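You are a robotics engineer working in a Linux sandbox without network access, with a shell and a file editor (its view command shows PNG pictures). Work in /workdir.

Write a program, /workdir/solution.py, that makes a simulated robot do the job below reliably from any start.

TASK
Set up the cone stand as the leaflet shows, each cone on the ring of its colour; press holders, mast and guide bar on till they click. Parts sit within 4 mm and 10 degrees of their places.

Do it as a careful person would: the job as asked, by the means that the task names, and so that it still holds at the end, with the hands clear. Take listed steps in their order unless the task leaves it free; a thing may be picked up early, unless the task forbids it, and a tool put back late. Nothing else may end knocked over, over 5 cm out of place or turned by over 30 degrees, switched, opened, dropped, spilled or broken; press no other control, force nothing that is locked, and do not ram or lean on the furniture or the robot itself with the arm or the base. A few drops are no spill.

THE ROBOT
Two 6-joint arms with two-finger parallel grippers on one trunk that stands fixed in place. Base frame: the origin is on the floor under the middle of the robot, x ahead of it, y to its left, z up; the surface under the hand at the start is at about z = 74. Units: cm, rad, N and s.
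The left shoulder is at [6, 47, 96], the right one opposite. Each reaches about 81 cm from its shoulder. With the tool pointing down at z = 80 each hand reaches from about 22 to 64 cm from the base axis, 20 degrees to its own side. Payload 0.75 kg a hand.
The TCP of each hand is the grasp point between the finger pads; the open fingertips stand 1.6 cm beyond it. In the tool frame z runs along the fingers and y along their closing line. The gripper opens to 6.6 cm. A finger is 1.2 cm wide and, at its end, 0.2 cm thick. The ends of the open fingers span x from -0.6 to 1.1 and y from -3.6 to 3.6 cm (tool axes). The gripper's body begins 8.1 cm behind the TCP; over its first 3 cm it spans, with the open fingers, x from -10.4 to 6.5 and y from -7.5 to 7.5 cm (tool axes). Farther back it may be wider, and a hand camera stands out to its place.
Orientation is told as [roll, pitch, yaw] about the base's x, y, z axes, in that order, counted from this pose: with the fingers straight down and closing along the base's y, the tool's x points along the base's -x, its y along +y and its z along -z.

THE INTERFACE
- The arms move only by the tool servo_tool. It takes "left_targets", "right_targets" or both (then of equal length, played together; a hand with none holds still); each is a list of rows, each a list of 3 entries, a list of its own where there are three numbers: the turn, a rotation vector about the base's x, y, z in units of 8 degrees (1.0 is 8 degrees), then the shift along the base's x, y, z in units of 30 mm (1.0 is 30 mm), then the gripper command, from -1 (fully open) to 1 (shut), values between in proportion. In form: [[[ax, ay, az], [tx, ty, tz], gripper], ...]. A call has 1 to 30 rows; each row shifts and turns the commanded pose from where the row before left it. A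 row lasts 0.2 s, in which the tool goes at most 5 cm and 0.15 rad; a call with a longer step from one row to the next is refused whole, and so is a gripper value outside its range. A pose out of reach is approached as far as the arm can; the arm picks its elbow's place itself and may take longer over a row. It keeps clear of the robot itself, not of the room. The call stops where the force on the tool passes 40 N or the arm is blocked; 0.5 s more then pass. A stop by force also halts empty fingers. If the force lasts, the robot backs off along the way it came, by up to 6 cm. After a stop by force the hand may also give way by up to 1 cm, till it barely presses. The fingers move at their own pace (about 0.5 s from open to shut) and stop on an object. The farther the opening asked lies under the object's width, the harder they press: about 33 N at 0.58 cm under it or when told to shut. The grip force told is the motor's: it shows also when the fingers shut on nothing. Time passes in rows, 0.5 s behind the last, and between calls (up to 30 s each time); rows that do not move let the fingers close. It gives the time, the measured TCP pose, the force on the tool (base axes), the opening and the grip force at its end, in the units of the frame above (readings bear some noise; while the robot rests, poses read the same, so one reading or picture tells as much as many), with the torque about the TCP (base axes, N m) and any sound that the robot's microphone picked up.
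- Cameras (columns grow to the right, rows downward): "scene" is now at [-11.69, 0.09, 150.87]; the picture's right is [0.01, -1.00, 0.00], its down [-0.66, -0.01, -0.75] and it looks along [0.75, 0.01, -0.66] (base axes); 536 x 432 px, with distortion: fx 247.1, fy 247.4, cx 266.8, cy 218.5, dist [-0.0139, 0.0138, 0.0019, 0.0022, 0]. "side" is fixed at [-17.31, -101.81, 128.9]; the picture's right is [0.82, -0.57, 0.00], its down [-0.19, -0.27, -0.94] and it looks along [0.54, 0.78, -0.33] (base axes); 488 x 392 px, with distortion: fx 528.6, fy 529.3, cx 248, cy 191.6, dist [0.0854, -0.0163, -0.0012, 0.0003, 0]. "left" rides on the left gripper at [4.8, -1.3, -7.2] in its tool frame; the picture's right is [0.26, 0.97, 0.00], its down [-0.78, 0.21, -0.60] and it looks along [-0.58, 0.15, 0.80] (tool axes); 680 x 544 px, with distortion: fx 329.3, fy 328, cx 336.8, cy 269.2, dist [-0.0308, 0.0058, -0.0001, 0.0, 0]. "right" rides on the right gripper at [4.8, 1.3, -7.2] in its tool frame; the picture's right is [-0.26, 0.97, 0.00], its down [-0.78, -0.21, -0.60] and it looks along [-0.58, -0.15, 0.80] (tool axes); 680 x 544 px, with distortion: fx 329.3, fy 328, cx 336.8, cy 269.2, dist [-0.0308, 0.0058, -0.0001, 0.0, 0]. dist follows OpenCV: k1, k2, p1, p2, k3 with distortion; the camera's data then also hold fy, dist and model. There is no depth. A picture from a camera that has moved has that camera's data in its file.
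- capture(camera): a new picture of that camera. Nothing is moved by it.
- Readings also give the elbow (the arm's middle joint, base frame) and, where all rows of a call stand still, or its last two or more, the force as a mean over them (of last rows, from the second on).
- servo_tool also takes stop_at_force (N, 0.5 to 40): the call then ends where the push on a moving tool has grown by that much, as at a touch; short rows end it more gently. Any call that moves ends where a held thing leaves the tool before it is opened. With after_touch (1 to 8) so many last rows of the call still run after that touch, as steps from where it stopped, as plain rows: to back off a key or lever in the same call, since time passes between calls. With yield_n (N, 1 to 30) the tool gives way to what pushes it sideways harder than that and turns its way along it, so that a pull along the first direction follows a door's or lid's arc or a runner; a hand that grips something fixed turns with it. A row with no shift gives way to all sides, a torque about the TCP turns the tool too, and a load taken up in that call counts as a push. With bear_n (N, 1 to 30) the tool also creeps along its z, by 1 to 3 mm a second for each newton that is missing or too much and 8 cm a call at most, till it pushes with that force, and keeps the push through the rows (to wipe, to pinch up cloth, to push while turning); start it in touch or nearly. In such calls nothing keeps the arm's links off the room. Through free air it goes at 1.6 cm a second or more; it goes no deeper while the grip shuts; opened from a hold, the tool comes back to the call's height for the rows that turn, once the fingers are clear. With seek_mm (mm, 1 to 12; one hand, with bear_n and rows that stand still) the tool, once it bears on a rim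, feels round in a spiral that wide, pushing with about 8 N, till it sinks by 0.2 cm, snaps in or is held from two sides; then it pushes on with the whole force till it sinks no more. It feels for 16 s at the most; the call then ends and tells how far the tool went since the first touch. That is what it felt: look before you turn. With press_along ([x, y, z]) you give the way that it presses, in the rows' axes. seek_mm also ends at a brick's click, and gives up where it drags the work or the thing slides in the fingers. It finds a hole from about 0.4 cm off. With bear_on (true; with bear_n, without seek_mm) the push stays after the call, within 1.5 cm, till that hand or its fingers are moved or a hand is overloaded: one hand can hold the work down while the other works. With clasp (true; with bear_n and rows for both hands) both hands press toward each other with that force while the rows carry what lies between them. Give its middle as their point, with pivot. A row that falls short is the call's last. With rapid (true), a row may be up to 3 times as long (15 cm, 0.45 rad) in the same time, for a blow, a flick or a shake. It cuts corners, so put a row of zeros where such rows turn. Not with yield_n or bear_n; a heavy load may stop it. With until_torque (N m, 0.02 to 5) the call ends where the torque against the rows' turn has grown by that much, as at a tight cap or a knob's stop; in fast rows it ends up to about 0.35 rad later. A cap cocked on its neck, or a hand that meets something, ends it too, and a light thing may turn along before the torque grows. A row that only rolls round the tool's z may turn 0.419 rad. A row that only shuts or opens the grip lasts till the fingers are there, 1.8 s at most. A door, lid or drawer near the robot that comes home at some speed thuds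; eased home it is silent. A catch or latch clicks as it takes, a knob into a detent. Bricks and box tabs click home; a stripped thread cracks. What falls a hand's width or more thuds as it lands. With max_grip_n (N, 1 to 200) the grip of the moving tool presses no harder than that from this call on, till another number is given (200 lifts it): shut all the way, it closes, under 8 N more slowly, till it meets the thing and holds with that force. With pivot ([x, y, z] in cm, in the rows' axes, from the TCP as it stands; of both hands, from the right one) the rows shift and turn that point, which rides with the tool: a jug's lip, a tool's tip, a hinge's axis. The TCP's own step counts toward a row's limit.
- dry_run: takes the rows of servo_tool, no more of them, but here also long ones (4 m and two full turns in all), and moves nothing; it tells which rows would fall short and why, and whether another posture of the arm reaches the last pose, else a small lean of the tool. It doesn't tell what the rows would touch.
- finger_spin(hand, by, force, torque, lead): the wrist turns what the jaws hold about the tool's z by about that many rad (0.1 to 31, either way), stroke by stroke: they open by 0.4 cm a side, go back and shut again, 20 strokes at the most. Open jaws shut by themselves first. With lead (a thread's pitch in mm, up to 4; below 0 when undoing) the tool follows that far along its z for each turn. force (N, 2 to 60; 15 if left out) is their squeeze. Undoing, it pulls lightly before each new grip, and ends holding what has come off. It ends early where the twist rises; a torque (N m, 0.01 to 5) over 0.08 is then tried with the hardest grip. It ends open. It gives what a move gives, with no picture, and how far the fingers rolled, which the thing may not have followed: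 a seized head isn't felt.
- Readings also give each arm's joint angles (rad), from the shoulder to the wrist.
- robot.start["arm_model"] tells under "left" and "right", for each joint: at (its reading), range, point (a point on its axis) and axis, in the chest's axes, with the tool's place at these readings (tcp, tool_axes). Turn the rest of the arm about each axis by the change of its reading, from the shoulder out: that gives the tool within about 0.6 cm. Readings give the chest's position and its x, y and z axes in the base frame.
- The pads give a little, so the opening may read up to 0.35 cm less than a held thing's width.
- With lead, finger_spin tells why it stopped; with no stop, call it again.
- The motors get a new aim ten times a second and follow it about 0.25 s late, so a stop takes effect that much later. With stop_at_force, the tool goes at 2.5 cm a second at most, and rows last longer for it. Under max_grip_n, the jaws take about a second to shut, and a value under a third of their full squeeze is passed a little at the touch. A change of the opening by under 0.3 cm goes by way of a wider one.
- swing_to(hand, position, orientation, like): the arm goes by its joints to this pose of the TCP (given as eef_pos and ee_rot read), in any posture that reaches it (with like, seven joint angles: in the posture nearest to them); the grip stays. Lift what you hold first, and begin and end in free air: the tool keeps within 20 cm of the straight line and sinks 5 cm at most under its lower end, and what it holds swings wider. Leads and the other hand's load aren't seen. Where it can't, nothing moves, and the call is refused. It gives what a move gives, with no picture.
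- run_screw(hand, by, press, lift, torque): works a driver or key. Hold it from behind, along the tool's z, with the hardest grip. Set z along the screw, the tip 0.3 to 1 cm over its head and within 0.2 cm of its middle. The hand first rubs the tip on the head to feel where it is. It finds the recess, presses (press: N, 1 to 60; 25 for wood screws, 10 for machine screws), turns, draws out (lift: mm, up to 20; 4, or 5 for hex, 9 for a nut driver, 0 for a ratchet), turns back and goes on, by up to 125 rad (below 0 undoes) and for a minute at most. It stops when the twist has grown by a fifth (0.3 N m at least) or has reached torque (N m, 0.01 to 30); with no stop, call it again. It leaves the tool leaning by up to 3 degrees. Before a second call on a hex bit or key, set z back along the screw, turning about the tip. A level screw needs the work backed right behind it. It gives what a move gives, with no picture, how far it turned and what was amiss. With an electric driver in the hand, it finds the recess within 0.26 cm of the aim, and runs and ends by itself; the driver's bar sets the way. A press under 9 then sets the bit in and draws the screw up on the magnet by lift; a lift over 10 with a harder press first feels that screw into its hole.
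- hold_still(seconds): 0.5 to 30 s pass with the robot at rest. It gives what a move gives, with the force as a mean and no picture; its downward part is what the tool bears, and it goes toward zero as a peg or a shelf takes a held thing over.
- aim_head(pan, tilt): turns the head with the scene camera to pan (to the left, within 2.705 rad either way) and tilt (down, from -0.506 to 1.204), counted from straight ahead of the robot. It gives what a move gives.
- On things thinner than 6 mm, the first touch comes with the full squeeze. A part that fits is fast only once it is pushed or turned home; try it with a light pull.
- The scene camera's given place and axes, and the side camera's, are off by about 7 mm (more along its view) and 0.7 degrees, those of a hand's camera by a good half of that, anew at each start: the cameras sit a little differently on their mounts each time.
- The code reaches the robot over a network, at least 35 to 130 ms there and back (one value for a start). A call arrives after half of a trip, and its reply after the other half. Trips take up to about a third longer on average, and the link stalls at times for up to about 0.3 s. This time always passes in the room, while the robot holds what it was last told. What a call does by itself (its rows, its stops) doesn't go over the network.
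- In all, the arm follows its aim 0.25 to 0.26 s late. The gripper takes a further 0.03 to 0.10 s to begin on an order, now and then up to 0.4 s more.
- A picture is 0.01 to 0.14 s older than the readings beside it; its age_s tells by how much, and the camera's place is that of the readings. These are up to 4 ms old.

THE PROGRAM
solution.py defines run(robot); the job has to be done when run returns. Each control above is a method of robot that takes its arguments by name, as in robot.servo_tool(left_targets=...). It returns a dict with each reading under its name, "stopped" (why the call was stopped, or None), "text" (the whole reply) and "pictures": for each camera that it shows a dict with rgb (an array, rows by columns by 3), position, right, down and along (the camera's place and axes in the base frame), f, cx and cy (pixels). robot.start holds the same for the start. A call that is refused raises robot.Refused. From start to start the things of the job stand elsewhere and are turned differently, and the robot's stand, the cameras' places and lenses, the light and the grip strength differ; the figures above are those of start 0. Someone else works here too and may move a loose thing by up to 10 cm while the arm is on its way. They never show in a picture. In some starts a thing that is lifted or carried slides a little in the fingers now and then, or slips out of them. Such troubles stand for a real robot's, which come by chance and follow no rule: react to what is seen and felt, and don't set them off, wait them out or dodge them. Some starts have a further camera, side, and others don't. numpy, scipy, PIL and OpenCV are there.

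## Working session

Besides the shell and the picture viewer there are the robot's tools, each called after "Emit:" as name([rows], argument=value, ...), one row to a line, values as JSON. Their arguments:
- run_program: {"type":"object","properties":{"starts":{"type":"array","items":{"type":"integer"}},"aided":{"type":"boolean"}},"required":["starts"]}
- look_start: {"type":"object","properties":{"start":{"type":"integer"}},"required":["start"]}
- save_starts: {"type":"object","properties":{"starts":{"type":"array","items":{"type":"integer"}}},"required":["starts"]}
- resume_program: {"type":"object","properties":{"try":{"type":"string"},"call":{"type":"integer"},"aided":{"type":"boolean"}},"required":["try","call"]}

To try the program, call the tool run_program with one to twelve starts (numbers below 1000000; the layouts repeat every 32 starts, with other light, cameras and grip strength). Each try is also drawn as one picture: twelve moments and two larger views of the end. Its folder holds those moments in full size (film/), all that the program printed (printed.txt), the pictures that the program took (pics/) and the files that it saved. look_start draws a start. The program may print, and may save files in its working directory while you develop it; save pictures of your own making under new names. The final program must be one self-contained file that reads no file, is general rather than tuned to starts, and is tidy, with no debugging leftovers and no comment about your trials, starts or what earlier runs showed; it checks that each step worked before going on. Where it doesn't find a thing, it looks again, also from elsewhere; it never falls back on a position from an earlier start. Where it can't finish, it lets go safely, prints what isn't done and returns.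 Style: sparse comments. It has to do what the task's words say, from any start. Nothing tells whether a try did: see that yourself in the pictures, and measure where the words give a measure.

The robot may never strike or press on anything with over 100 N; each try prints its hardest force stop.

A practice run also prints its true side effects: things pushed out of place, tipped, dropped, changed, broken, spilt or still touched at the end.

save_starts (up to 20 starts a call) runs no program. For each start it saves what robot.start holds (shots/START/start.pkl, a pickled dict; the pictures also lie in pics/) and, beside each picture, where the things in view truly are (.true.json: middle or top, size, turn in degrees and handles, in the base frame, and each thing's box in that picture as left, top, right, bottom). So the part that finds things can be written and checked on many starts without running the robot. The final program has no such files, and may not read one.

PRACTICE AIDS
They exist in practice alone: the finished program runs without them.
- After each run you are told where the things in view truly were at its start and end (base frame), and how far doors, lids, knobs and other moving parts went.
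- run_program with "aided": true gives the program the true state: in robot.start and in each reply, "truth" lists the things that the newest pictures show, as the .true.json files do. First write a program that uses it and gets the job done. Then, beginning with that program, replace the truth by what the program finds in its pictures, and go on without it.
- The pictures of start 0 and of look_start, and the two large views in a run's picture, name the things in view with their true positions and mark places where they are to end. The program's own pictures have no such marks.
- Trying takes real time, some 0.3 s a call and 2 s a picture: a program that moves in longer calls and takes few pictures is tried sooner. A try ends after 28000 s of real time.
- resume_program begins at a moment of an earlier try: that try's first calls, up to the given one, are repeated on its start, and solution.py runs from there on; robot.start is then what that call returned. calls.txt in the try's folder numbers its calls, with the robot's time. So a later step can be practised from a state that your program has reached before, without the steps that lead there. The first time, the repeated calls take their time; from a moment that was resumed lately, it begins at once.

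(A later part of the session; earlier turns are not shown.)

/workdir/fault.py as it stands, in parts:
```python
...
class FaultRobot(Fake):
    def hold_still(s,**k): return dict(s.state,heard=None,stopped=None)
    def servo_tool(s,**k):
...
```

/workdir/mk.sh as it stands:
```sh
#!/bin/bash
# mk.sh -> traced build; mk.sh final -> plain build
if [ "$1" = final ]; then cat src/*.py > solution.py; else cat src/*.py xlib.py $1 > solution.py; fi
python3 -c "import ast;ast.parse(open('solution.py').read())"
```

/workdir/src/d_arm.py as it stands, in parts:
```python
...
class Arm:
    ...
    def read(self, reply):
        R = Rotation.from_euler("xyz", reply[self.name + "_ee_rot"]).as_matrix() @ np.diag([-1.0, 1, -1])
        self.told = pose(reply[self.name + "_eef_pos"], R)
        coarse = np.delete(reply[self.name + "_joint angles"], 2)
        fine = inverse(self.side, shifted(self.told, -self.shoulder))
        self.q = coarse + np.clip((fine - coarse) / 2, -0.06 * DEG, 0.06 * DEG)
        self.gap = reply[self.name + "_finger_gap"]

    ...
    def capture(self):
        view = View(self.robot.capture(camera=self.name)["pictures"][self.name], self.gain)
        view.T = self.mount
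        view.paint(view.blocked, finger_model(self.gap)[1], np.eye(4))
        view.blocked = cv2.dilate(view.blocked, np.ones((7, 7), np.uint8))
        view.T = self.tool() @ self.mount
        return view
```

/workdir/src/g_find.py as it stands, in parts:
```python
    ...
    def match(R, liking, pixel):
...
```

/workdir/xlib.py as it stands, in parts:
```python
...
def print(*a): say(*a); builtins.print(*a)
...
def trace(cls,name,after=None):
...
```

View /workdir/runs/025_start3/film.png

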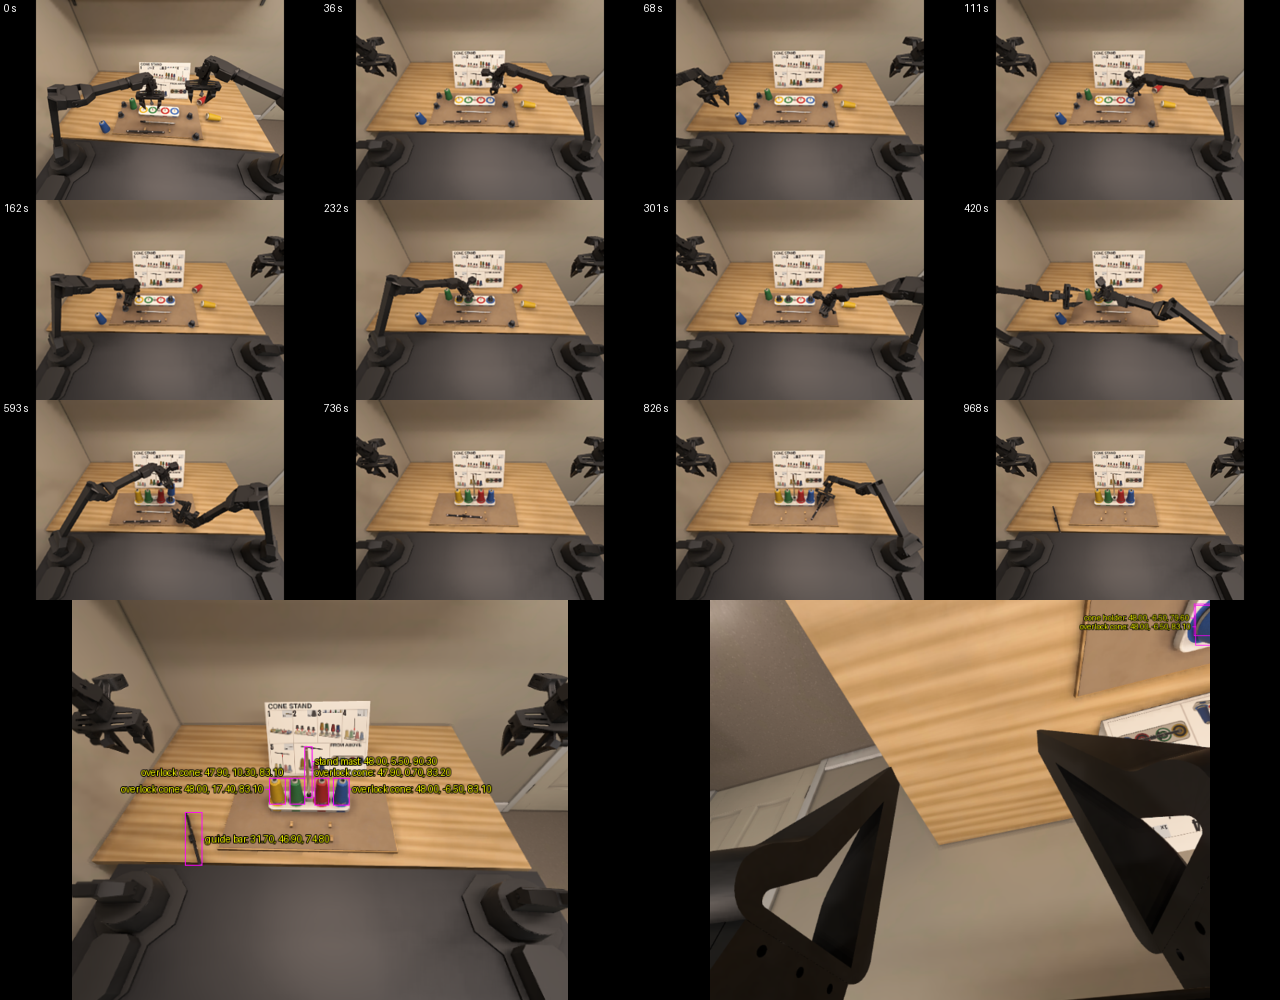

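```bash
cd /workdir && ls runs/025_start3; sed -n 352,382p runs/025_start3/calls.txt | cut -c1-260; cat src/d_arm.py | sed -n 60,290p
```

```text
calls.txt
film
film.png
log.pkl
moves.pkl
pics
printed.txt
solution.py
states.pkl
trace.txt
352 881.0 s servo_tool
353 881.8 s servo_tool
354 882.1 s capture
355 889.0 s servo_tool
356 890.8 s servo_tool
357 890.9 s capture
358 896.2 s servo_tool
359 896.3 s capture
360 899.8 s servo_tool
361 899.9 s capture
362 903.2 s servo_tool
363 904.9 s servo_tool
364 907.3 s servo_tool
365 908.7 s servo_tool
366 908.8 s capture
367 911.9 s servo_tool
368 913.3 s servo_tool
369 914.7 s servo_tool
370 915.8 s servo_tool
371 915.9 s capture
372 918.6 s servo_tool
373 919.6 s servo_tool
374 919.7 s capture
375 922.5 s servo_tool
376 923.7 s servo_tool
377 923.8 s capture
378 926.6 s servo_tool
379 929.6 s servo_tool
380 937.2 s servo_tool
381 941.4 s servo_tool
382 948.2 s servo_tool
        self.doubt_base(shift, twist)

    def doubt_base(self, shift, twist):
        self.cov[:3, :3] += np.diag([shift, shift, twist * DEG]) ** 2

    def moved_far(self, arm):
        rest = arm.slots[14:]
        self.x[rest], self.cov[rest], self.cov[:, rest] = 0, 0, 0
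        self.cov[rest, rest] = self.ARM[14:] ** 2
        self.cov[arm.slots, arm.slots] += self.DRIFT ** 2

    def slopes(self, arm, seen):
        """How far the base, at that pose in the tool frame, is from its place, and how that depends on the state."""
        miss, H = between(self.frame(), arm.tool() @ seen), np.zeros((6, len(self.x)))
        for i in np.r_[:3, arm.slots]:
            self.x[i] += 1e-4
            H[:, i] = (between(self.frame(), arm.tool() @ seen) - miss) * 1e4
            self.x[i] -= 1e-4
        return miss, H

    def base_cov(self, arm):
        _, H = self.slopes(arm, inv(arm.tool()) @ self.frame())
        return H @ self.cov @ H.T

    def learn(self, arm, base, doubt):
        seen, before = inv(arm.tool()) @ base, self.x.copy()
        for _ in range(3):
            miss, H = self.slopes(arm, seen)
            miss = miss + H @ (before - self.x)
            weight = np.linalg.inv(H @ self.cov @ H.T + doubt)
            gain = self.cov @ H.T @ weight
            self.x = before - gain @ miss
        if miss @ weight @ miss > 50:
            self.x = before
            return False
        self.cov = self.cov - gain @ H @ self.cov
        return True


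def hand_balls(side, gap):
    """Balls that fill the hand; the last column is the room that each wants beyond its radius."""
    finger = np.array([[x, y + gap / 2, z, r, room] for z, xs, y, r, room in (
        (1.35, (0.05, 0.55), 0.13, 0.27, 0), (0.7, (-0.15, 0.6), 0.33, 0.38, 0), (-0.1, (-0.35, 0.65), 0.55, 0.5, 0.05),
        (-1.2, (-0.6, 0.7), 0.85, 0.65, 0.1), (-2.5, (-0.9, 0.8), 1.2, 0.85, 0.2), (-4, (-1.3, 1.1), 1.55, 1.05, 0.3),
        (-6, (-1.8, 0, 1.9), 1.75, 1.3, 0.4)) for x in xs])
    body = [[x, y, -8.9, 1.8, 0.8] for x in both(1.4) for y in (-6.2, -3.2, 3.2, 6.2)] + [[0, 0, z, 3.4, 0.9] for z in (-10, -13, -17, -21)]
    cameras = [[5.4, 1.3 * side, -8.1, 1.7, 0.6], [3.3, 0, -9.5, 1.7, 0.6], [-8.2, 0, -11.2, 3, 0.6], [-5, 0, -11, 3.3, 0.8]]
    return np.r_[finger, finger * [1, -1, 1, 1, 1], cameras, body]


class Arm:
    """One arm. Joint angles are as read; poses are true ones, by errors learnt from views of the base."""

    def __init__(self, robot, name, errors):
        self.robot, self.name, self.side = robot, name, 1 if name == "right" else -1
        self.shoulder = np.array(robot.start["chest position"], float) + [5.99, -47.0 * self.side, 0]
        self.errors, self.slots = errors, np.arange(20) + (23 if self.side > 0 else 3)
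        self.sag, self.play = SAG, PLAY
        self.drive_cov = np.diag(np.r_[UNSURE_COMMAND, JITTER, 0.25 * PLAY]) ** 2
        self.opening = OPEN
        self.heard = []
        self.read(robot.start)
        self.aim = self.q.copy()
        self.gain = 1.0
        self.mount = self.other = self.load = self.stopped = None

    def read(self, reply):
        R = Rotation.from_euler("xyz", reply[self.name + "_ee_rot"]).as_matrix() @ np.diag([-1.0, 1, -1])
        self.told = pose(reply[self.name + "_eef_pos"], R)
        coarse = np.delete(reply[self.name + "_joint angles"], 2)
        fine = inverse(self.side, shifted(self.told, -self.shoulder))
        self.q = coarse + np.clip((fine - coarse) / 2, -0.06 * DEG, 0.06 * DEG)
        self.gap = reply[self.name + "_finger_gap"]

    @property
    def span(self):
        return max(self.gap, self.opening)

    def corrections(self):
        e = self.errors.x[self.slots]
        return e[:6], pose(self.shoulder + e[6:9], turn(np.r_[e[9:11], 0])), pose(e[11:14] + e[14:17], turn(e[17:]))

    def tool(self, q=None):
        offsets, foot, tip = self.corrections()
        return foot @ forward(self.side, (self.q if q is None else q) + offsets)[0] @ tip

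    frame = tool

    def solve(self, T):
        offsets, foot, tip = self.corrections()
        return inverse(self.side, inv(foot) @ T @ inv(tip)) - offsets

    def ease(self, q):
        """How far (1 at most) joint angles are from a limit, a straight elbow and a straight wrist."""
        true = q + self.corrections()[0]
        room = np.minimum(np.minimum(q, true) - LOWEST, HIGHEST - q)
        return np.minimum(room.min(-1) / 0.35, 1)

    def balls(self, q, gap, grip=None, shell=None):
        """Centres (poses, balls, 3) and radii of the balls that fill the arm and what it carries."""
        offsets, foot, _ = self.corrections()
        T, hand = self.tool(q), hand_balls(self.side, gap)
        points, radii = hand[:, :3], hand[:, 3] + hand[:, 4]
        if shell is not None:
            points, radii = np.r_[points, apply(inv(grip), shell[:, :3])], np.r_[radii, shell[:, 3]]
        elbow = apply(foot, forward(self.side, q + offsets)[1])
        wrist = T[:, :3, 3] - HAND * T[:, :3, 2]
        links = [elbow + k * (wrist - elbow) for k in np.linspace(0, 0.85, 6)] + [(elbow + foot[:3, 3]) / 2]
        return np.concatenate([apply(T, points), np.stack(links, 1)], 1), np.r_[radii, 6.5, 6.5, 5, 4.5, 4.5, 4.5, 5]

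    def cover(self):
        """Pieces, in the tool frame, that may hide things from the other hand's camera."""
        return finger_model(self.gap)[1] + HAND_BODY

    def commanded(self, q):
        """The poses to command so that the joints, sagging under the hand's weight, come to rest at q."""
        height = lambda q: forward(self.side, q)[0][..., 2, :] @ [0, 0, -10, 1]
        levers = (height(q)[:, None] - height(q[:, None] + 1e-4 * np.eye(6))) * 1e4
        return forward(self.side, q - self.sag - SAG_BY_LEVER * levers)[0]

    def rows_for(self, aims, opening):
        rows, last = [], self.aim
        for aim in aims:
            for parts in range(1, 40):
                T = self.commanded(np.linspace(last, aim, parts + 1))
                steps = np.array([between(a, b) for a, b in zip(T, T[1:])])
                if (np.linalg.norm(steps.reshape(-1, 2, 3), axis=2) < [4.6, 0.14]).all():
                    break
            for step, q in zip(steps, np.linspace(last, aim, parts + 1)[1:]):
                rows.append(([list(step[3:] / (8 * DEG)), list(step[:3] / 3), 1 - opening / (OPEN / 2)], q))
            last = aim
        return rows

    def send(self, aims):
        """Plays joint aims. False if the arm was stopped or fell short."""
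        rows = self.rows_for(aims, self.opening)
        for first in range(0, len(rows), 30):
            part = rows[first:first + 30]
            reply = self.robot.servo_tool(**{self.name + "_targets": [row for row, _ in part]})
            self.hear(reply)
            self.aim = part[-1][1]
            self.stopped = reply["stopped"]
            if self.stopped or any("out of reach" in key for key in reply):
                self.hear(self.robot.hold_still(seconds=1.5))
                self.aim = self.q.copy()
                self.drive_cov[:6, :6] += np.diag(UNSURE_COMMAND) ** 2
                return False
        return True

    def hear(self, reply):
        self.read(reply)
        self.other.read(reply)
        self.heard += [str(reply["heard"])] if reply.get("heard") else []

    def follow(self, path, free=True):
        """Moves through joint waypoints, aiming past them by each joint's play, and eases off at the end."""
        aims, last, start, way = [], self.q, self.q, np.zeros(6)
        for q in path:
            way = np.where(np.abs(q - last) > JITTER / 3, np.sign(q - last), way)
            if not aims:
                aims.append(last + way * self.play)
            aims.append(q + way * self.play)
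            last = q
        resting = (way == 0) * np.clip(self.aim - start, -2 * JITTER, 2 * JITTER)
        if not self.send(np.array(aims + [aims[-1], aims[-1], last]) + resting):
            return False
        travel = np.abs(self.q - start).max()
        self.drive_cov += np.diag(np.r_[np.zeros(6), JITTER * (0.1 + 0.4 * travel), PLAY * (0.01 + 0.05 * travel)]) ** 2
        if free and way.any():
            self.learn_drive(self.q - last, way)
        return True

    def learn_drive(self, miss, way):
        """A Kalman step for where the commanded pose truly stands, and for each joint's sag and play."""
        command = np.linalg.solve(self.jacobian(self.tool()[:3, 3]), block_diag(np.eye(3), self.told[:3, :3]))
        H = np.c_[command, np.eye(6), -np.diag(way)][way != 0]
        miss, weight = miss[way != 0], np.linalg.inv(H @ self.drive_cov @ H.T + np.diag(JITTER[way != 0]) ** 2)
        if miss @ weight @ miss > 60:
            self.drive_cov[:6, :6] += np.diag(UNSURE_COMMAND) ** 2
            return
        gain = self.drive_cov @ H.T @ weight
        offset, sag, play = (gain @ miss).reshape(3, 6)
        self.aim, self.sag = self.aim + command @ offset + sag, self.sag + sag
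        self.play = np.clip(self.play + play, 0, 2 * DEG)
        self.drive_cov = self.drive_cov - gain @ H @ self.drive_cov

    def jacobian(self, point):
        """How a point that rides with the hand shifts and turns with each joint."""
        T = pose(point)
        moved = self.tool(self.q + 1e-5 * np.eye(6)) @ inv(self.tool()) @ T
        return np.stack([between(T, M) for M in moved], 1) * 1e5

    def push(self, q, force, point):
        """Aims so far past the joints q that the hand, if held up there, bears straight down on the point."""
        strain = self.jacobian(point)[2] * -force / 100 / STIFFNESS
        aim = q + strain + np.clip(2 * strain, -self.play, self.play)
        return self.send(list(np.linspace(self.aim, aim, 4)[1:]) + [aim])

    def line(self, goal, pace, start=None):
        """Joint waypoints along the straight way to a pose, pace cm apart."""
        start = self.tool() if start is None else start
        way = between(start, goal)
        count = int(max(np.linalg.norm(way[:3]) / pace, np.linalg.norm(way[3:]) / (0.04 * pace))) + 1
        return self.solve(np.array([nudge(start, way * k / count) for k in range(1, count + 1)]))

    def settle(self, goal, within, tries=3):
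        """Corrects the hand's place till the readings show it there; gives what is left (cm)."""
        for left in range(tries, -1, -1):
            miss = between(self.tool(), goal)
            miss = np.linalg.norm(miss[:3]) + 6 * np.linalg.norm(miss[3:])
            if miss < within or not left or not self.follow([self.solve(goal)]):
                return miss

    def grip(self, opening):
        self.opening = opening
        self.send([self.aim] * 3)

    def capture(self):
        view = View(self.robot.capture(camera=self.name)["pictures"][self.name], self.gain)
        view.T = self.mount
        view.paint(view.blocked, finger_model(self.gap)[1], np.eye(4))
        view.blocked = cv2.dilate(view.blocked, np.ones((7, 7), np.uint8))
        view.T = self.tool() @ self.mount
        return view
```

```bash
cd /workdir && awk '/take (left|right) the mast/{f=1} f' runs/025_start24/trace.txt | sed 's/ base \[.*//' | grep -v "seated\|^  look" | cut -c1-170 | head -170
```

```text
[245 t576 r734] take right the mast
        mas true [42.5, 5.6, 76.6] tilt 90/90 err [ 0.6  -0.15 -0.07]
    slide right: F [3.0, 2.0, 0.6] gap 3.41
    slide right: F [-3.1, -3.2, 0.5] gap 3.41
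    >> heard None stopped stopped in row 8 (right hand): the held thing left the tool; the commanded pose is now the measured one
Trouble: the mast slipped out of the hand
[252 t594 r757] search 
      new mas true [42.5, 5.3, 76.6] tilt 90/89 err [ 0.67 -0.16 -0.12]
    choose_grip the mast: 2.09 left pinch [-0.13  0.48 16.5 ] z [ 0.26 -0.97 -0.  ] toolz [ 0.21 -0.01 -0.98]
[258 t612 r773] take left the mast
        mas true [42.5, 5.3, 76.6] tilt 90/90 err [ 0.56 -0.29 -0.  ]
    slide left: F [0.4, -1.1, -1.0] gap 3.39
    slide left: F [-0.4, 0.6, 0.4] gap 3.39
    slide left: F [0.9, -0.5, -1.3] gap 0.89
        mas true [42.6, 5.4, 81.0] tilt 90/90 err [ 0.56 -0.53  0.03]
[265 t627 r794] insert left the mast
        mas true [52.7, 5.3, 93.9] tilt 0/1 err [ 0.57 -0.18  0.32]
        mas true [52.8, 5.3, 94.1] tilt 0/0 err [ 0.63 -0.31  0.02]
        mas true [52.8, 5.3, 94.2] tilt 0/2 err [ 0.76 -0.15  0.01]
    slide left: F [0.8, 0.6, -2.6] gap 0.87 off [-0.12 -0.13  3.12] true [52.7, 5.3, 93.4] tilt 1/0 err [ 0.79 -0.2   0.02]
        mas true [52.7, 5.3, 93.4] tilt 1/0 err [ 0.82 -0.16  0.03]
    push 4: F [1.9, -0.6, 9.5] moved [0.02 0.01 0.02]
    push 8: F [-0.6, 0.1, 12.1] moved [-0.01  0.    0.01]
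    lower left the mast: F [-0.6, 0.1, 12.1] gap 0.87 off [-0.09 -0.07  2.21] true [52.9, 5.5, 92.5] tilt 0/1 err [ 0.86 -0.23  0.  ]
        mas true [52.9, 5.5, 92.5] tilt 0/2 err [ 0.89 -0.21  0.  ]
    slide left: F [-1.5, 0.8, -0.9] gap 0.87 off [-0.3  -0.03  3.73] true [52.9, 5.4, 94.0] tilt 0/2 err [ 0.78 -0.14  0.02]
        mas true [52.9, 5.4, 94.0] tilt 0/0 err [ 0.5  -0.19  0.02]
        mas true [52.9, 5.5, 94.1] tilt 0/0 err [ 0.66 -0.22  0.06]
        mas true [52.9, 5.5, 94.2] tilt 0/1 err [ 0.65 -0.28  0.05]
    slide left: F [-0.5, -0.2, -1.2] gap 0.87 off [0.03 0.12 3.26] true [53.0, 5.6, 93.5] tilt 0/0 err [ 0.57 -0.21  0.06]
        mas true [53.0, 5.6, 93.5] tilt 0/0 err [ 0.59 -0.22  0.09]
    push 4: F [-2.3, 0.9, 8.4] moved [ 0.    0.01 -0.01]
    push 8: F [0.4, -0.4, 13.0] moved [ 0.02  0.05 -0.01]
    lower left the mast: F [0.4, -0.4, 13.0] gap 0.87 off [ 0.07 -0.01  2.19] true [53.2, 5.5, 92.4] tilt 1/1 err [ 0.67 -0.21  0.08]
        mas true [53.2, 5.5, 92.4] tilt 1/1 err [ 0.66 -0.23  0.08]
    slide left: F [0.3, -0.6, -1.6] gap 0.87 off [-0.08 -0.05  3.7 ] true [53.1, 5.5, 94.0] tilt 1/1 err [ 0.61 -0.27  0.  ]
        mas true [53.1, 5.5, 93.9] tilt 2/2 err [ 0.56 -0.28  0.12]
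        mas true [53.1, 5.5, 94.0] tilt 2/2 err [ 0.61 -0.21 -0.02]
        mas true [53.1, 5.5, 94.0] tilt 1/2 err [ 0.66 -0.17  0.06]
    slide left: F [-0.4, 0.2, 0.2] gap 0.87 off [ 0.03 -0.    3.34] true [52.9, 5.5, 93.5] tilt 1/0 err [ 0.67 -0.23  0.14]
        mas true [52.9, 5.5, 93.5] tilt 1/0 err [ 0.67 -0.22  0.09]
    push 4: F [-0.6, 0.3, 8.2] moved [-0.01 -0.   -0.01]
    push 8: F [0.1, -0.1, 12.1] moved [-0.04 -0.02 -0.01]
    lower left the mast: F [0.1, -0.1, 12.1] gap 0.87 off [-0.   -0.01  2.12] true [53.0, 5.4, 92.4] tilt 1/1 err [ 0.71 -0.21  0.02]
        mas true [53.0, 5.4, 92.4] tilt 1/1 err [ 0.7  -0.21  0.01]
    slide left: F [1.4, -1.2, -1.1] gap 0.87 off [ 0.06 -0.06  4.05] true [53.1, 5.4, 94.3] tilt 0/0 err [ 0.62 -0.24  0.05]
        mas true [53.1, 5.4, 94.3] tilt 0/0 err [ 0.56 -0.26  0.06]
        mas true [53.1, 5.4, 94.3] tilt 0/0 err [ 0.63 -0.26  0.08]
        mas true [53.1, 5.4, 94.3] tilt 0/0 err [ 0.63 -0.22  0.08]
    slide left: F [1.6, -0.6, -0.7] gap 0.87 off [0.4  0.07 3.25] true [53.3, 5.6, 93.5] tilt 0/0 err [ 0.64 -0.21  0.05]
        mas true [53.3, 5.6, 93.5] tilt 0/0 err [ 0.67 -0.21  0.07]
    push 4: F [2.6, -2.4, 7.5] moved [-0.    0.01 -0.01]
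    push 8: F [-2.5, 0.3, 13.5] moved [-0.07 -0.01 -0.  ]
    lower left the mast: F [-2.5, 0.3, 13.5] gap 0.87 off [ 0.47 -0.01  2.21] true [53.4, 5.5, 92.5] tilt 0/1 err [ 0.77 -0.21  0.01]
        mas true [53.4, 5.5, 92.5] tilt 0/1 err [ 0.81 -0.26 -0.01]
    slide left: F [0.5, 0.1, -0.5] gap 0.87 off [0.61 0.   3.99] true [53.5, 5.5, 94.3] tilt 0/0 err [ 0.78 -0.23 -0.01]
        mas true [53.5, 5.5, 94.3] tilt 0/0 err [ 0.64 -0.25 -0.01]
        mas true [53.5, 5.5, 94.3] tilt 0/1 err [ 0.7  -0.31  0.07]
        mas true [53.6, 5.5, 94.3] tilt 0/1 err [ 0.74 -0.26 -0.  ]
    slide left: F [0.5, 0.4, -1.3] gap 0.87 off [-0.42  0.01  3.14] true [52.4, 5.6, 93.4] tilt 1/0 err [ 0.79 -0.32  0.04]
        mas true [52.4, 5.6, 93.4] tilt 1/0 err [ 0.78 -0.36  0.03]
    push 4: F [1.3, -0.3, 9.4] moved [ 0.02  0.01 -0.02]
    push 8: F [-0.3, -0.7, 13.3] moved [ 0.02  0.07 -0.  ]
    lower left the mast: F [-0.3, -0.7, 13.3] gap 0.87 off [-0.03  0.09  2.18] true [52.9, 5.7, 92.5] tilt 0/1 err [ 0.83 -0.28 -0.02]
        mas true [52.9, 5.7, 92.5] tilt 0/1 err [ 0.79 -0.32 -0.09]
    slide left: F [0.8, -0.4, -0.7] gap 0.87 off [-0.18  0.09  3.74] true [52.8, 5.7, 94.2] tilt 0/1 err [ 0.77 -0.34 -0.16]
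        mas true [52.8, 5.7, 94.2] tilt 0/1 err [ 0.64 -0.34 -0.13]
        mas true [52.8, 5.7, 94.2] tilt 0/2 err [ 0.91 -0.35  0.05]
        mas true [52.8, 5.7, 94.3] tilt 0/1 err [ 0.85 -0.25  0.02]
    slide left: F [1.5, -1.3, -0.4] gap 0.87 off [-0.01  0.38  3.09] true [52.7, 5.7, 93.4] tilt 1/0 err [ 0.85 -0.18 -0.01]
        mas true [52.7, 5.7, 93.4] tilt 1/1 err [ 0.74 -0.27  0.07]
    push 4: F [1.8, -0.8, 7.3] moved [-0.04  0.   -0.07]
    push 8: F [1.6, -1.9, 12.2] moved [-0.01  0.01 -0.01]
    lower left the mast: F [1.6, -1.9, 12.2] gap 0.87 off [0.05 0.2  2.1 ] true [52.9, 5.6, 92.3] tilt 0/0 err [ 0.73 -0.27  0.1 ]
        mas true [52.9, 5.6, 92.3] tilt 0/0 err [ 0.78 -0.27  0.04]
    slide left: F [0.8, -0.3, 0.0] gap 0.87 off [-0.02  0.13  3.96] true [52.8, 5.6, 94.2] tilt 1/0 err [ 0.72 -0.18  0.06]
        mas true [52.8, 5.6, 94.3] tilt 1/0 err [ 0.62 -0.21 -0.03]
        mas true [52.8, 5.6, 94.3] tilt 1/1 err [ 0.65 -0.17  0.  ]
        mas true [52.8, 5.6, 94.3] tilt 1/1 err [ 0.66 -0.2   0.06]
    slide left: F [-0.4, -0.7, -1.4] gap 0.87 off [-0.09  0.03  3.11] true [52.8, 5.5, 93.3] tilt 0/0 err [ 0.67 -0.25  0.11]
        mas true [52.8, 5.5, 93.3] tilt 0/0 err [ 0.68 -0.26  0.07]
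    push 4: F [1.0, -0.2, 9.3] moved [ 0.    0.01 -0.  ]
    push 8: F [0.0, -0.2, 13.5] moved [0.   0.01 0.03]
    lower left the mast: F [0.0, -0.2, 13.5] gap 0.87 off [ 0.03 -0.29  2.17] true [53.0, 5.2, 92.5] tilt 0/0 err [ 0.68 -0.25 -0.03]
        mas true [53.0, 5.2, 92.5] tilt 0/1 err [ 0.68 -0.24  0.02]
    slide left: F [0.7, -0.8, 0.8] gap 0.87 off [ 0.02 -0.34  3.96] true [53.1, 5.2, 94.2] tilt 0/0 err [ 0.59 -0.29  0.06]
Trouble: the mast didn't find its seat
        mas true [53.1, 5.2, 94.2] tilt 0/4 err [ 1.03 -0.92  0.08]
[374 t840 r1129] hand_over left the mast
[374 t840 r1129] set_down left the mast
        mas true [42.1, 46.9, 79.8] tilt 93/90 err [ 0.47  0.09 -0.91]
    slide left: F [-0.9, 0.4, -2.5] gap 0.87
    slide left: F [2.9, -0.2, -0.8] gap 0.87
    slide left: F [3.2, -0.6, 0.3] gap 2.99
    choose_grip the mast: 3.37 left pinch [-0.13  0.48 14.  ] z [ 0.24 -0.91 -0.34] toolz [-0.35  0.08 -0.93]
[383 t867 r1159] take left the mast
        mas true [42.2, 46.8, 74.7] tilt 91/90 err [0.01 0.08 0.33]
    slide left: F [-2.8, -0.3, 0.0] gap 3.39
    slide left: F [-0.2, -1.6, -0.4] gap 3.39
    slide left: F [1.2, -0.2, -1.9] gap 0.86
        mas true [42.3, 47.0, 78.8] tilt 91/84 err [ 0.73 -0.41 -1.73]
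[390 t880 r1173] hand_over left the mast
[390 t880 r1173] set_down left the mast
        mas true [34.6, 45.4, 80.5] tilt 96/89 err [ 0.92 -0.12 -2.09]
    slide left: F [0.3, 0.2, -1.1] gap 0.86
    slide left: F [-2.4, -0.1, -0.4] gap 0.86
    slide left: F [-0.4, -0.3, -0.4] gap 3.04
    choose_grip the mast: 3.85 left pinch [-0.13  0.48 19.  ] z [ 0.21 -0.79 -0.57] toolz [-0.56  0.15 -0.82]
[397 t893 r1188] take left the mast
        mas true [34.1, 45.7, 74.5] tilt 90/91 err [ 0.41 -0.21  0.28]
    slide left: F [-2.8, -0.5, -0.1] gap 3.35
    slide left: F [-0.3, -0.3, 0.0] gap 3.35
    slide left: F [-1.0, -0.9, -1.2] gap 0.86
        mas true [34.1, 45.7, 78.8] tilt 90/95 err [ 0.21 -0.29  0.16]
[404 t905 r1201] hand_over left the mast
[404 t905 r1201] set_down left the mast
        mas true [54.8, 45.6, 78.5] tilt 84/90 err [ 0.49 -0.06  0.16]
    slide left: F [-0.1, -0.9, -0.3] gap 0.86
    slide left: F [0.6, 0.6, 0.3] gap 0.86
    slide left: F [2.4, -0.1, 0.1] gap 2.98
    choose_grip the mast: 4.04 left pinch [ 0.   0.5 14. ] z [-0.   -0.82 -0.57] toolz [ 0.42  0.39 -0.82]
[412 t925 r1221] take left the mast
        mas true [54.9, 45.9, 74.7] tilt 91/85 err [ 0.44  0.02 -0.76]
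    slide left: F [-0.2, 0.1, -0.9] gap 3.37
    slide left: F [-18.5, -1.6, 18.6] gap 3.48
    >> heard None stopped stopped in row 4 (left hand): the force on the tool passed its limit at 45 N (the readings are from after the stop); the commanded pose is now t
    slide left: F [0.3, 0.4, -1.6] gap 0.86
        mas true [54.8, 45.7, 78.7] tilt 90/85 err [ 0.62 -0.17 -0.96]
[422 t942 r1240] hand_over left the mast
[422 t942 r1240] set_down left the mast
        mas true [42.9, 45.7, 79.7] tilt 95/90 err [ 0.16 -0.54 -0.97]
    slide left: F [-0.6, -0.5, -0.6] gap 0.86
    slide left: F [-1.0, -0.2, -0.1] gap 0.86
    slide left: F [0.8, 0.9, -0.6] gap 2.98
    choose_grip the mast: 4.59 left pinch [-0.13  0.48 11.5 ] z [ 0.21 -0.79 -0.57] toolz [-0.49 -0.3  -0.82]
[430 t962 r1262] take left the mast
        mas true [42.7, 45.3, 74.7] tilt 91/90 err [ 0.16 -0.15  0.08]
    slide left: F [-0.4, 0.1, -0.3] gap 3.35
    slide left: F [0.0, -0.3, -0.6] gap 3.35
    slide left: F [-0.1, 0.2, -0.8] gap 0.85
        mas true [42.5, 45.5, 79.0] tilt 91/90 err [ 0.38 -0.37  0.05]
[437 t974 r1275] insert left the mast
        mas true [52.7, 5.5, 94.9] tilt 1/1 err [ 0.61 -0.24 -0.1 ]
        mas true [52.8, 5.4, 95.0] tilt 1/1 err [ 0.54 -0.31  0.07]
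        mas true [52.8, 5.4, 95.1] tilt 1/1 err [ 0.4  -0.3   0.05]
    slide left: F [2.1, -0.9, -1.1] gap 0.85 off [ 0.05 -0.08  3.34] true [53.2, 5.6, 93.6] tilt 1/0 err [ 0.4  -0.35  0.04]
        mas true [53.2, 5.6, 93.6] tilt 1/0 err [ 0.42 -0.32  0.08]
    push 4: F [-0.5, -0.4, 9.6] moved [ 0.04  0.06 -0.02]
    push 8: F [2.9, -1.7, 13.0] moved [ 0.01  0.04 -0.03]
    lower left the mast: F [2.9, -1.7, 13.0] gap 0.88 off [0.1  0.02 2.06] true [53.4, 5.5, 92.3] tilt 2/1 err [ 0.47 -0.22  0.05]
        mas true [53.4, 5.5, 92.3] tilt 2/1 err [ 0.47 -0.27  0.06]
    slide left: F [3.8, -1.3, -0.5] gap 0.88 off [ 0.04 -0.13  3.99] true [53.4, 5.5, 94.2] tilt 2/1 err [ 0.43 -0.35  0.09]
        mas true [53.4, 5.4, 94.2] tilt 2/2 err [ 0.61 -0.23  0.07]
        mas true [53.4, 5.5, 94.2] tilt 2/1 err [ 0.59 -0.31  0.  ]
        mas true [53.4, 5.5, 94.2] tilt 2/1 err [ 0.45 -0.26  0.08]
    slide left: F [0.7, 0.4, -1.1] gap 0.88 off [0.01 0.11 3.18] true [53.1, 5.7, 93.4] tilt 1/0 err [ 0.55 -0.31  0.08]
        mas true [53.1, 5.7, 93.4] tilt 1/0 err [ 0.56 -0.27  0.07]
    push 4: F [-1.9, 0.5, 7.9] moved [-0.02 -0.02  0.01]
    push 8: F [2.4, -0.5, 13.5] moved [-0.    0.02 -0.03]
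    lower left the mast: F [2.4, -0.5, 13.5] gap 0.88 off [ 0.11 -0.04  1.98] true [53.5, 5.5, 92.3] tilt 2/1 err [ 0.49 -0.26 -0.02]
        mas true [53.5, 5.5, 92.3] tilt 2/1 err [ 0.49 -0.26  0.01]
    slide left: F [2.8, -2.5, -0.6] gap 0.88 off [ 0.25 -0.13  4.13] true [53.6, 5.4, 94.3] tilt 2/1 err [ 0.48 -0.28  0.13]
        mas true [53.6, 5.4, 94.3] tilt 2/2 err [ 0.56 -0.27  0.11]
        mas true [53.5, 5.5, 94.3] tilt 2/1 err [ 0.64 -0.37 -0.01]
        mas true [53.5, 5.5, 94.3] tilt 2/1 err [ 0.41 -0.3   0.06]
    slide left: F [-1.4, 0.7, -1.4] gap 0.88 off [-0.11  0.05  3.11] true [53.1, 5.6, 93.4] tilt 2/0 err [ 0.45 -0.28  0.01]
        mas true [53.1, 5.6, 93.4] tilt 2/0 err [ 0.49 -0.24  0.02]
    push 4: F [1.0, -0.2, 3.1] moved [-0.06  0.09 -0.57]
    lower left the mast: F [1.0, -0.2, 3.1] gap 0.88 off [-0.04  0.22  1.35] true [53.4, 5.6, 91.6] tilt 2/2 err [ 0.45 -0.27  0.04]
        mas true [53.4, 5.6, 91.6] tilt 2/1 err [ 0.5  -0.23  0.09]
```

```bash
cd /workdir && cat > solution.py <<'E'
import time
def run(robot):
    def show(tag, r):
        print(tag, [k for k in r if k not in ('pictures',) and not k.startswith(('left_','right_','chest'))])
        print('   ', ' | '.join(l for l in r['text'].split('\n') if not l.startswith(('left_j','right_','chest','left_e','head','left_t')))[:700])
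    show('start', robot.start)
    show('cap', robot.capture(camera='right'))
    time.sleep(1.5)
    show('hold', robot.hold_still(seconds=0.5))
    show('push', robot.servo_tool(left_targets=[[[0,0,0],[0,0,-0.1],1]]*3))
E
grep -n "^        gui\|^  look" runs/025_start24/trace.txt | head -0; grep "^  look" runs/025_start24/trace.txt | sed -n 62,125p | cut -c1-90 | paste - - | column -t -s$'\t' | cut -c1-200
```

```text
bash: column: command not found
```

Emit:
resume_program(try="025_start3", call=365, aided=true)

```text
start 3: the program ran to its end; ended at 903 s after 3 calls; force stops 1, the hardest at 46 N; side effects: none; picture: runs/026_start3/film.png
truly, at the start (base frame, cm): overlock cone middle [44.8, -35.4, 76.4], turned 17.0 degrees; overlock cone middle [51.0, 26.1, 80.6], turned 155.0 degrees; overlock cone middle [62.5, -30.3, 76.3], turned 48.0 degrees; overlock cone middle [30.1, 41.4, 79.3], turned -37.0 degrees; cone holder middle [52.9, 34.6, 77.4], turned -74.0 degrees; cone holder middle [42.5, 34.1, 77.4], turned 142.0 degrees; cone holder middle [44.7, -17.8, 77.4], turned 106.0 degrees; cone holder middle [28.3, -20.3, 77.4], turned -172.0 degrees; stand mast middle [37.5, 5.6, 76.6], turned -119.0 degrees; guide bar middle [29.5, 13.3, 76.1], turned -88.0 degrees; cone stand board middle [42.5, 5.5, 75.3], turned -90.0 degrees; stand base middle [48.0, 5.5, 78.3], turned -90.0 degrees; cone stand leaflet middle [74.2, 2.8, 87.3], turned -88.0 degrees
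truly, at the end (base frame, cm): overlock cone middle [48.0, 17.2, 83.3], turned 60.0 degrees; overlock cone middle [47.7, 10.1, 83.1], turned -74.0 degrees; overlock cone middle [47.5, 0.4, 83.8], turned 63.0 degrees; overlock cone middle [47.7, -14.4, 78.6], turned -13.0 degrees; cone holder middle [47.8, 10.0, 79.6], turned -6.0 degrees; cone holder middle [47.9, 17.2, 79.8], turned 99.0 degrees; cone holder middle [49.0, -4.2, 79.4], turned -61.0 degrees; cone holder middle [47.6, 0.4, 80.3], turned 11.0 degrees; stand mast middle [35.8, 12.1, 76.0], turned -174.0 degrees; guide bar middle [47.9, 6.4, 89.0], turned -94.0 degrees; stand base middle [47.7, 5.2, 78.3], turned -91.0 degrees; cone stand leaflet middle [74.2, 2.8, 87.3], turned -88.0 degrees; cone stand board middle [42.5, 5.5, 75.3], turned -90.0 degrees
start ['stopped', 'text', 'clock', "left joints allow a turn about the tool's z of", 'head pan, tilt', 'stops so far', 'truth', 'arm_model']
    clock: 899.0 | left_contact_force: [7.4, -4.9, 2.9] | left_finger_gap: 0.0 | left_finger_force: 15.1 | left joints allow a turn about the tool's z of: [1.047, -4.887] | stops so far: 1, the hardest at 46 N
cap ['stopped', 'text', 'taken', 'truth']
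    taken
hold ['stopped', 'text', 'clock', 'head pan, tilt', 'stops so far', 'truth']
    clock: 901.7 | left_contact_force: [6.8, -4.1, 3.0] | left_mean force: [6.65, -4.61, 2.79] | left_finger_gap: 0.0 | left_finger_force: 15.6 | stops so far: 1, the hardest at 46 N
push ['stopped', 'text', 'clock', "left joints allow a turn about the tool's z of", 'head pan, tilt', 'stops so far', 'truth']
    clock: 902.9 | left_contact_force: [6.7, -5.3, 2.6] | left_finger_gap: 0.0 | left_finger_force: 15.0 | left joints allow a turn about the tool's z of: [1.047, -4.887] | stops so far: 1, the hardest at 46 N
```

```bash
cd /workdir && ./mk.sh && python3 - <<'E'
import glob,re,collections
for f in sorted(glob.glob('runs/02[45]_start*/trace.txt')):
    L=open(f).read().split('\n'); out=[]; cur=None
    for i,l in enumerate(L):
        m=re.match(r'\[.*\] insert \w+ (?:a|the) (\w+)',l)
        if m: cur=m.group(1)[:3]; low=False
        if l.startswith('    lower'): low=True
        if 'heard snap' in l:
            n=L[i+1].strip()
            m=re.match(r'push (\d+): F \[.*, (.*)\] moved \[.* (\S+?) ?\]',n)
            out.append(f"{cur}:{'P' if low else 'L'}{m.group(1)}" if m else f"{cur}:{n[:5]}")
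        elif '>> heard' in l and 'heard None' not in l: out.append('<'+l.split()[2]+'>')
    print(f[5:-10],' '.join(out))
E
grep -h -B7 -A2 "heard snap" runs/025_start{2,5,7,9}/trace.txt | grep -B7 -A2 "heard snap" | grep -v "^  look\|seated\|^        " | sed 's/ base \[.*//' | cut -c1-150 | tail -60
```

```text
024_start1 hol:P8 hol:P4 hol:P8 hol:P4 mas:P4 gui:P4
024_start17 hol:P8 hol:P8 hol:P4 hol:P8 mas:P4 gui:slide
024_start28 hol:P8 hol:P8 hol:P8 hol:P8 mas:P4 gui:L8
024_start29 hol:P4 hol:P8 hol:P8 hol:P4 mas:P4 gui:L4
024_start4 hol:P4 hol:P4 hol:P8 hol:P8 mas:P4 gui:P4
024_start8 hol:P4 hol:P8 hol:P8 hol:P8 mas:P4 <thud> gui:L8
025_start10 hol:P4 hol:P8 hol:P8 hol:P4 mas:P13 gui:P4
025_start11 hol:P8 hol:P8 hol:P8 hol:P8 mas:P4 gui:P4
025_start13 hol:P13 hol:P8 hol:P8 hol:P8 mas:P4 gui:P4
025_start2 hol:P8 hol:P8 hol:P8 hol:P8 mas:L8 gui:L4
025_start20 hol:P8 hol:P8 hol:P4 hol:P8 mas:P4 gui:slide
025_start21 hol:P8 hol:P8 hol:P8 hol:P8 mas:P4 gui:P4
025_start24 hol:P8 hol:P8 hol:P4 hol:P8 mas:P4 gui:slide
025_start3 hol:P8 hol:P4 hol:P8 hol:P8 mas:P4 <pop>
025_start31 hol:P4 hol:P4 hol:P8 hol:P8 mas:P4 gui:slide
025_start5 hol:P8 hol:P8 hol:P4 hol:P8 mas:P4 gui:P4
025_start7 hol:P4 hol:P4 hol:P8 hol:P4 mas:P4 gui:L4
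025_start9 hol:P8 hol:P4 hol:P4 hol:P4 mas:P4 gui:P4
    press right a holder right: F [-2.0, -1.2, 8.6] gap 3.47 off [ 0.1  -0.01  0.03] true [53.0, 0.7, 79.7] tilt 1/0 err [ 0.07 -0.37 -0.07]
--
    push 4: F [0.7, -1.3, 0.0] moved [-0.07  0.04 -0.6 ]
    lower left the mast: F [0.7, -1.3, 0.0] gap 0.9 off [-0.01  0.3   1.35] true [53.2, 5.5, 91.6] tilt 1/2 err [-0.06 -0.27  0.05]
    slide left: F [2.1, -1.4, -1.4] gap 0.9 off [ 0.11 -0.03  0.46] true [53.1, 5.5, 90.8] tilt 1/0 err [ 0.   -0.25 -0.04]
    >> heard snap stopped None
    push 4: F [-3.6, 0.5, 8.1] moved [-0.14 -0.05 -0.51]
    press left the mast right: F [-3.6, 0.5, 8.1] gap 0.89 off [-0.01  0.   -0.05] true [53.0, 5.5, 90.3] tilt 0/0 err [-0.04 -0.29 -0.05]
--
    slide left: F [4.9, -2.1, 1.8] gap 1.15 off [-0.09 -0.1   2.11] true [52.9, 5.4, 104.9] tilt 2/0 err [-0.06 -0.22 -0.04]
    >> heard snap stopped None
    push 4: F [-5.5, 2.3, 1.6] moved [-0.06  0.03 -0.68]
    lower left the guide bar: F [-5.5, 2.3, 1.6] gap 1.15 off [ 0.01  0.04 -0.15] true [53.0, 5.5, 102.8] tilt 3/2 err [-0.02 -0.22 -0.2 ]
--
    slide left: F [-1.5, 0.6, -0.5] gap 3.49 off [-0.09  0.15  4.77] true [52.9, 2.6, 84.4] tilt 1/0 err [ 0.58 -0.23 -0.03]
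    lower left a holder: F [3.8, -4.8, -0.7] gap 3.49 off [-0.04  0.04  3.13] true [53.0, 2.5, 82.8] tilt 1/1 err [ 0.53 -0.25 -0.07]
    slide left: F [-3.6, 2.3, 5.6] gap 3.49 off [ 0.09 -0.03  0.76] true [53.0, 2.5, 80.4] tilt 0/0 err [ 0.59 -0.25 -0.04]
    push 4: F [0.3, -1.2, 7.4] moved [-0.02  0.01 -0.49]
    >> heard snap stopped None
    push 8: F [0.4, -1.0, 11.4] moved [-0.02  0.01 -0.3 ]
    press left a holder left: F [0.4, -1.0, 11.4] gap 3.49 off [ 0.05 -0.01 -0.02] true [53.0, 2.5, 79.6] tilt 0/0 err [ 0.55 -0.23 -0.02]
--
    slide right: F [-1.8, -0.5, -1.1] gap 3.51 off [-0.06 -0.04  4.86] true [52.9, -21.5, 84.4] tilt 0/0 err [ 0.56 -0.28  0.06]
    push 4: F [3.8, 2.2, 1.7] moved [-0.06  0.02 -0.33]
    push 8: F [6.5, 3.0, 2.9] moved [-0.01 -0.01 -0.65]
    lower right a holder: F [6.5, 3.0, 2.9] gap 3.51 off [-0.05 -0.06  2.64] true [52.9, -21.5, 82.2] tilt 1/1 err [ 0.58 -0.26  0.04]
    slide right: F [-4.3, -1.7, 5.9] gap 3.51 off [-0.01  0.03  0.71] true [53.0, -21.5, 80.4] tilt 0/0 err [ 0.51 -0.23 -0.09]
    >> heard snap stopped None
    push 4: F [-0.7, 0.5, 9.1] moved [ 0.01  0.02 -0.73]
    press right a holder right: F [-0.7, 0.5, 9.1] gap 3.51 off [-0.    0.05 -0.02] true [53.0, -21.5, 79.6] tilt 0/0 err [ 0.52 -0.21 -0.02]
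--
    slide right: F [-2.1, -1.2, -0.5] gap 3.49 off [-0.07  0.11  4.92] true [52.9, -14.3, 84.5] tilt 0/0 err [ 0.55 -0.13  0.02]
    push 4: F [3.3, 3.0, 2.9] moved [-0.03 -0.   -0.11]
    lower right a holder: F [3.3, 3.0, 2.9] gap 3.48 off [-0.09  0.    3.17] true [53.0, -14.3, 82.8] tilt 1/1 err [ 0.47 -0.2  -0.04]
    slide right: F [-1.9, -2.1, 2.7] gap 3.48 off [ 0.08 -0.    0.66] true [53.0, -14.3, 80.3] tilt 1/0 err [ 0.56 -0.19 -0.04]
    >> heard snap stopped None
    push 4: F [1.9, 1.3, 8.0] moved [-0.04  0.   -0.61]
    press right a holder right: F [1.9, 1.3, 8.0] gap 3.48 off [0.05 0.   0.04] true [53.0, -14.3, 79.7] tilt 0/0 err [ 0.52 -0.19 -0.06]
--
    slide right: F [2.3, 1.0, -1.0] gap 3.44 off [ 0.11 -0.21  4.63] true [53.1, -4.9, 84.2] tilt 1/0 err [ 0.51 -0.18  0.03]
    push 4: F [4.5, 4.5, 2.8] moved [ 0.01 -0.02 -0.27]
    lower right a holder: F [4.5, 4.5, 2.8] gap 3.44 off [-0.05 -0.05  3.01] true [53.0, -4.7, 82.6] tilt 0/1 err [ 0.47 -0.19  0.01]
    slide right: F [-5.3, -6.1, 7.0] gap 3.44 off [0.05 0.02 0.79] true [53.0, -4.7, 80.4] tilt 1/0 err [ 0.52 -0.17 -0.01]
    >> heard snap stopped None
    push 4: F [-0.7, 0.8, 8.4] moved [-0.03 -0.   -0.77]
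    press right a holder right: F [-0.7, 0.8, 8.4] gap 3.44 off [0.01 0.01 0.02] true [53.0, -4.7, 79.7] tilt 1/0 err [ 0.49 -0.17 -0.08]
--
    slide right: F [-1.6, -0.2, -1.4] gap 0.84 off [-0.   -0.09  3.34] true [53.0, -9.6, 93.6] tilt 0/0 err [ 0.52 -0.2   0.04]
    lower right the mast: F [-4.3, -1.6, -1.4] gap 0.84 off [-0.02 -0.02  1.36] true [53.2, -9.5, 91.7] tilt 1/1 err [ 0.49 -0.18 -0.04]
    slide right: F [0.2, 0.5, -0.4] gap 0.84 off [ 0.05 -0.    0.34] true [53.0, -9.5, 90.6] tilt 0/0 err [ 0.59 -0.18  0.04]
    >> heard snap stopped None
    push 4: F [0.8, 0.1, 9.8] moved [-0.03 -0.04 -0.31]
    press right the mast left: F [0.8, 0.1, 9.8] gap 0.84 off [ 0.06 -0.08  0.02] true [53.0, -9.5, 90.3] tilt 0/0 err [ 0.56 -0.22  0.02]
--
    push 4: F [-2.7, -1.2, 1.3] moved [-0.04 -0.01 -0.61]
    lower right the guide bar: F [-2.7, -1.2, 1.3] gap 1.52 off [-0.01 -0.    0.38] true [53.1, -9.5, 103.1] tilt 5/2 err [ 0.56 -0.13  0.03]
    slide right: F [-4.0, -2.5, -2.5] gap 1.52 off [ 0.   -0.05  0.61] true [53.0, -9.5, 103.3] tilt 4/1 err [ 0.65 -0.19  0.06]
    >> heard snap stopped None
    push 4: F [4.1, 2.8, 12.2] moved [ 0.04  0.01 -0.6 ]
    press right the guide bar left: F [4.1, 2.8, 12.2] gap 1.52 off [ 0.04 -0.04  0.01] true [53.1, -9.5, 102.8] tilt 3/1 err [ 0.58 -0.18 -0.04]
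```

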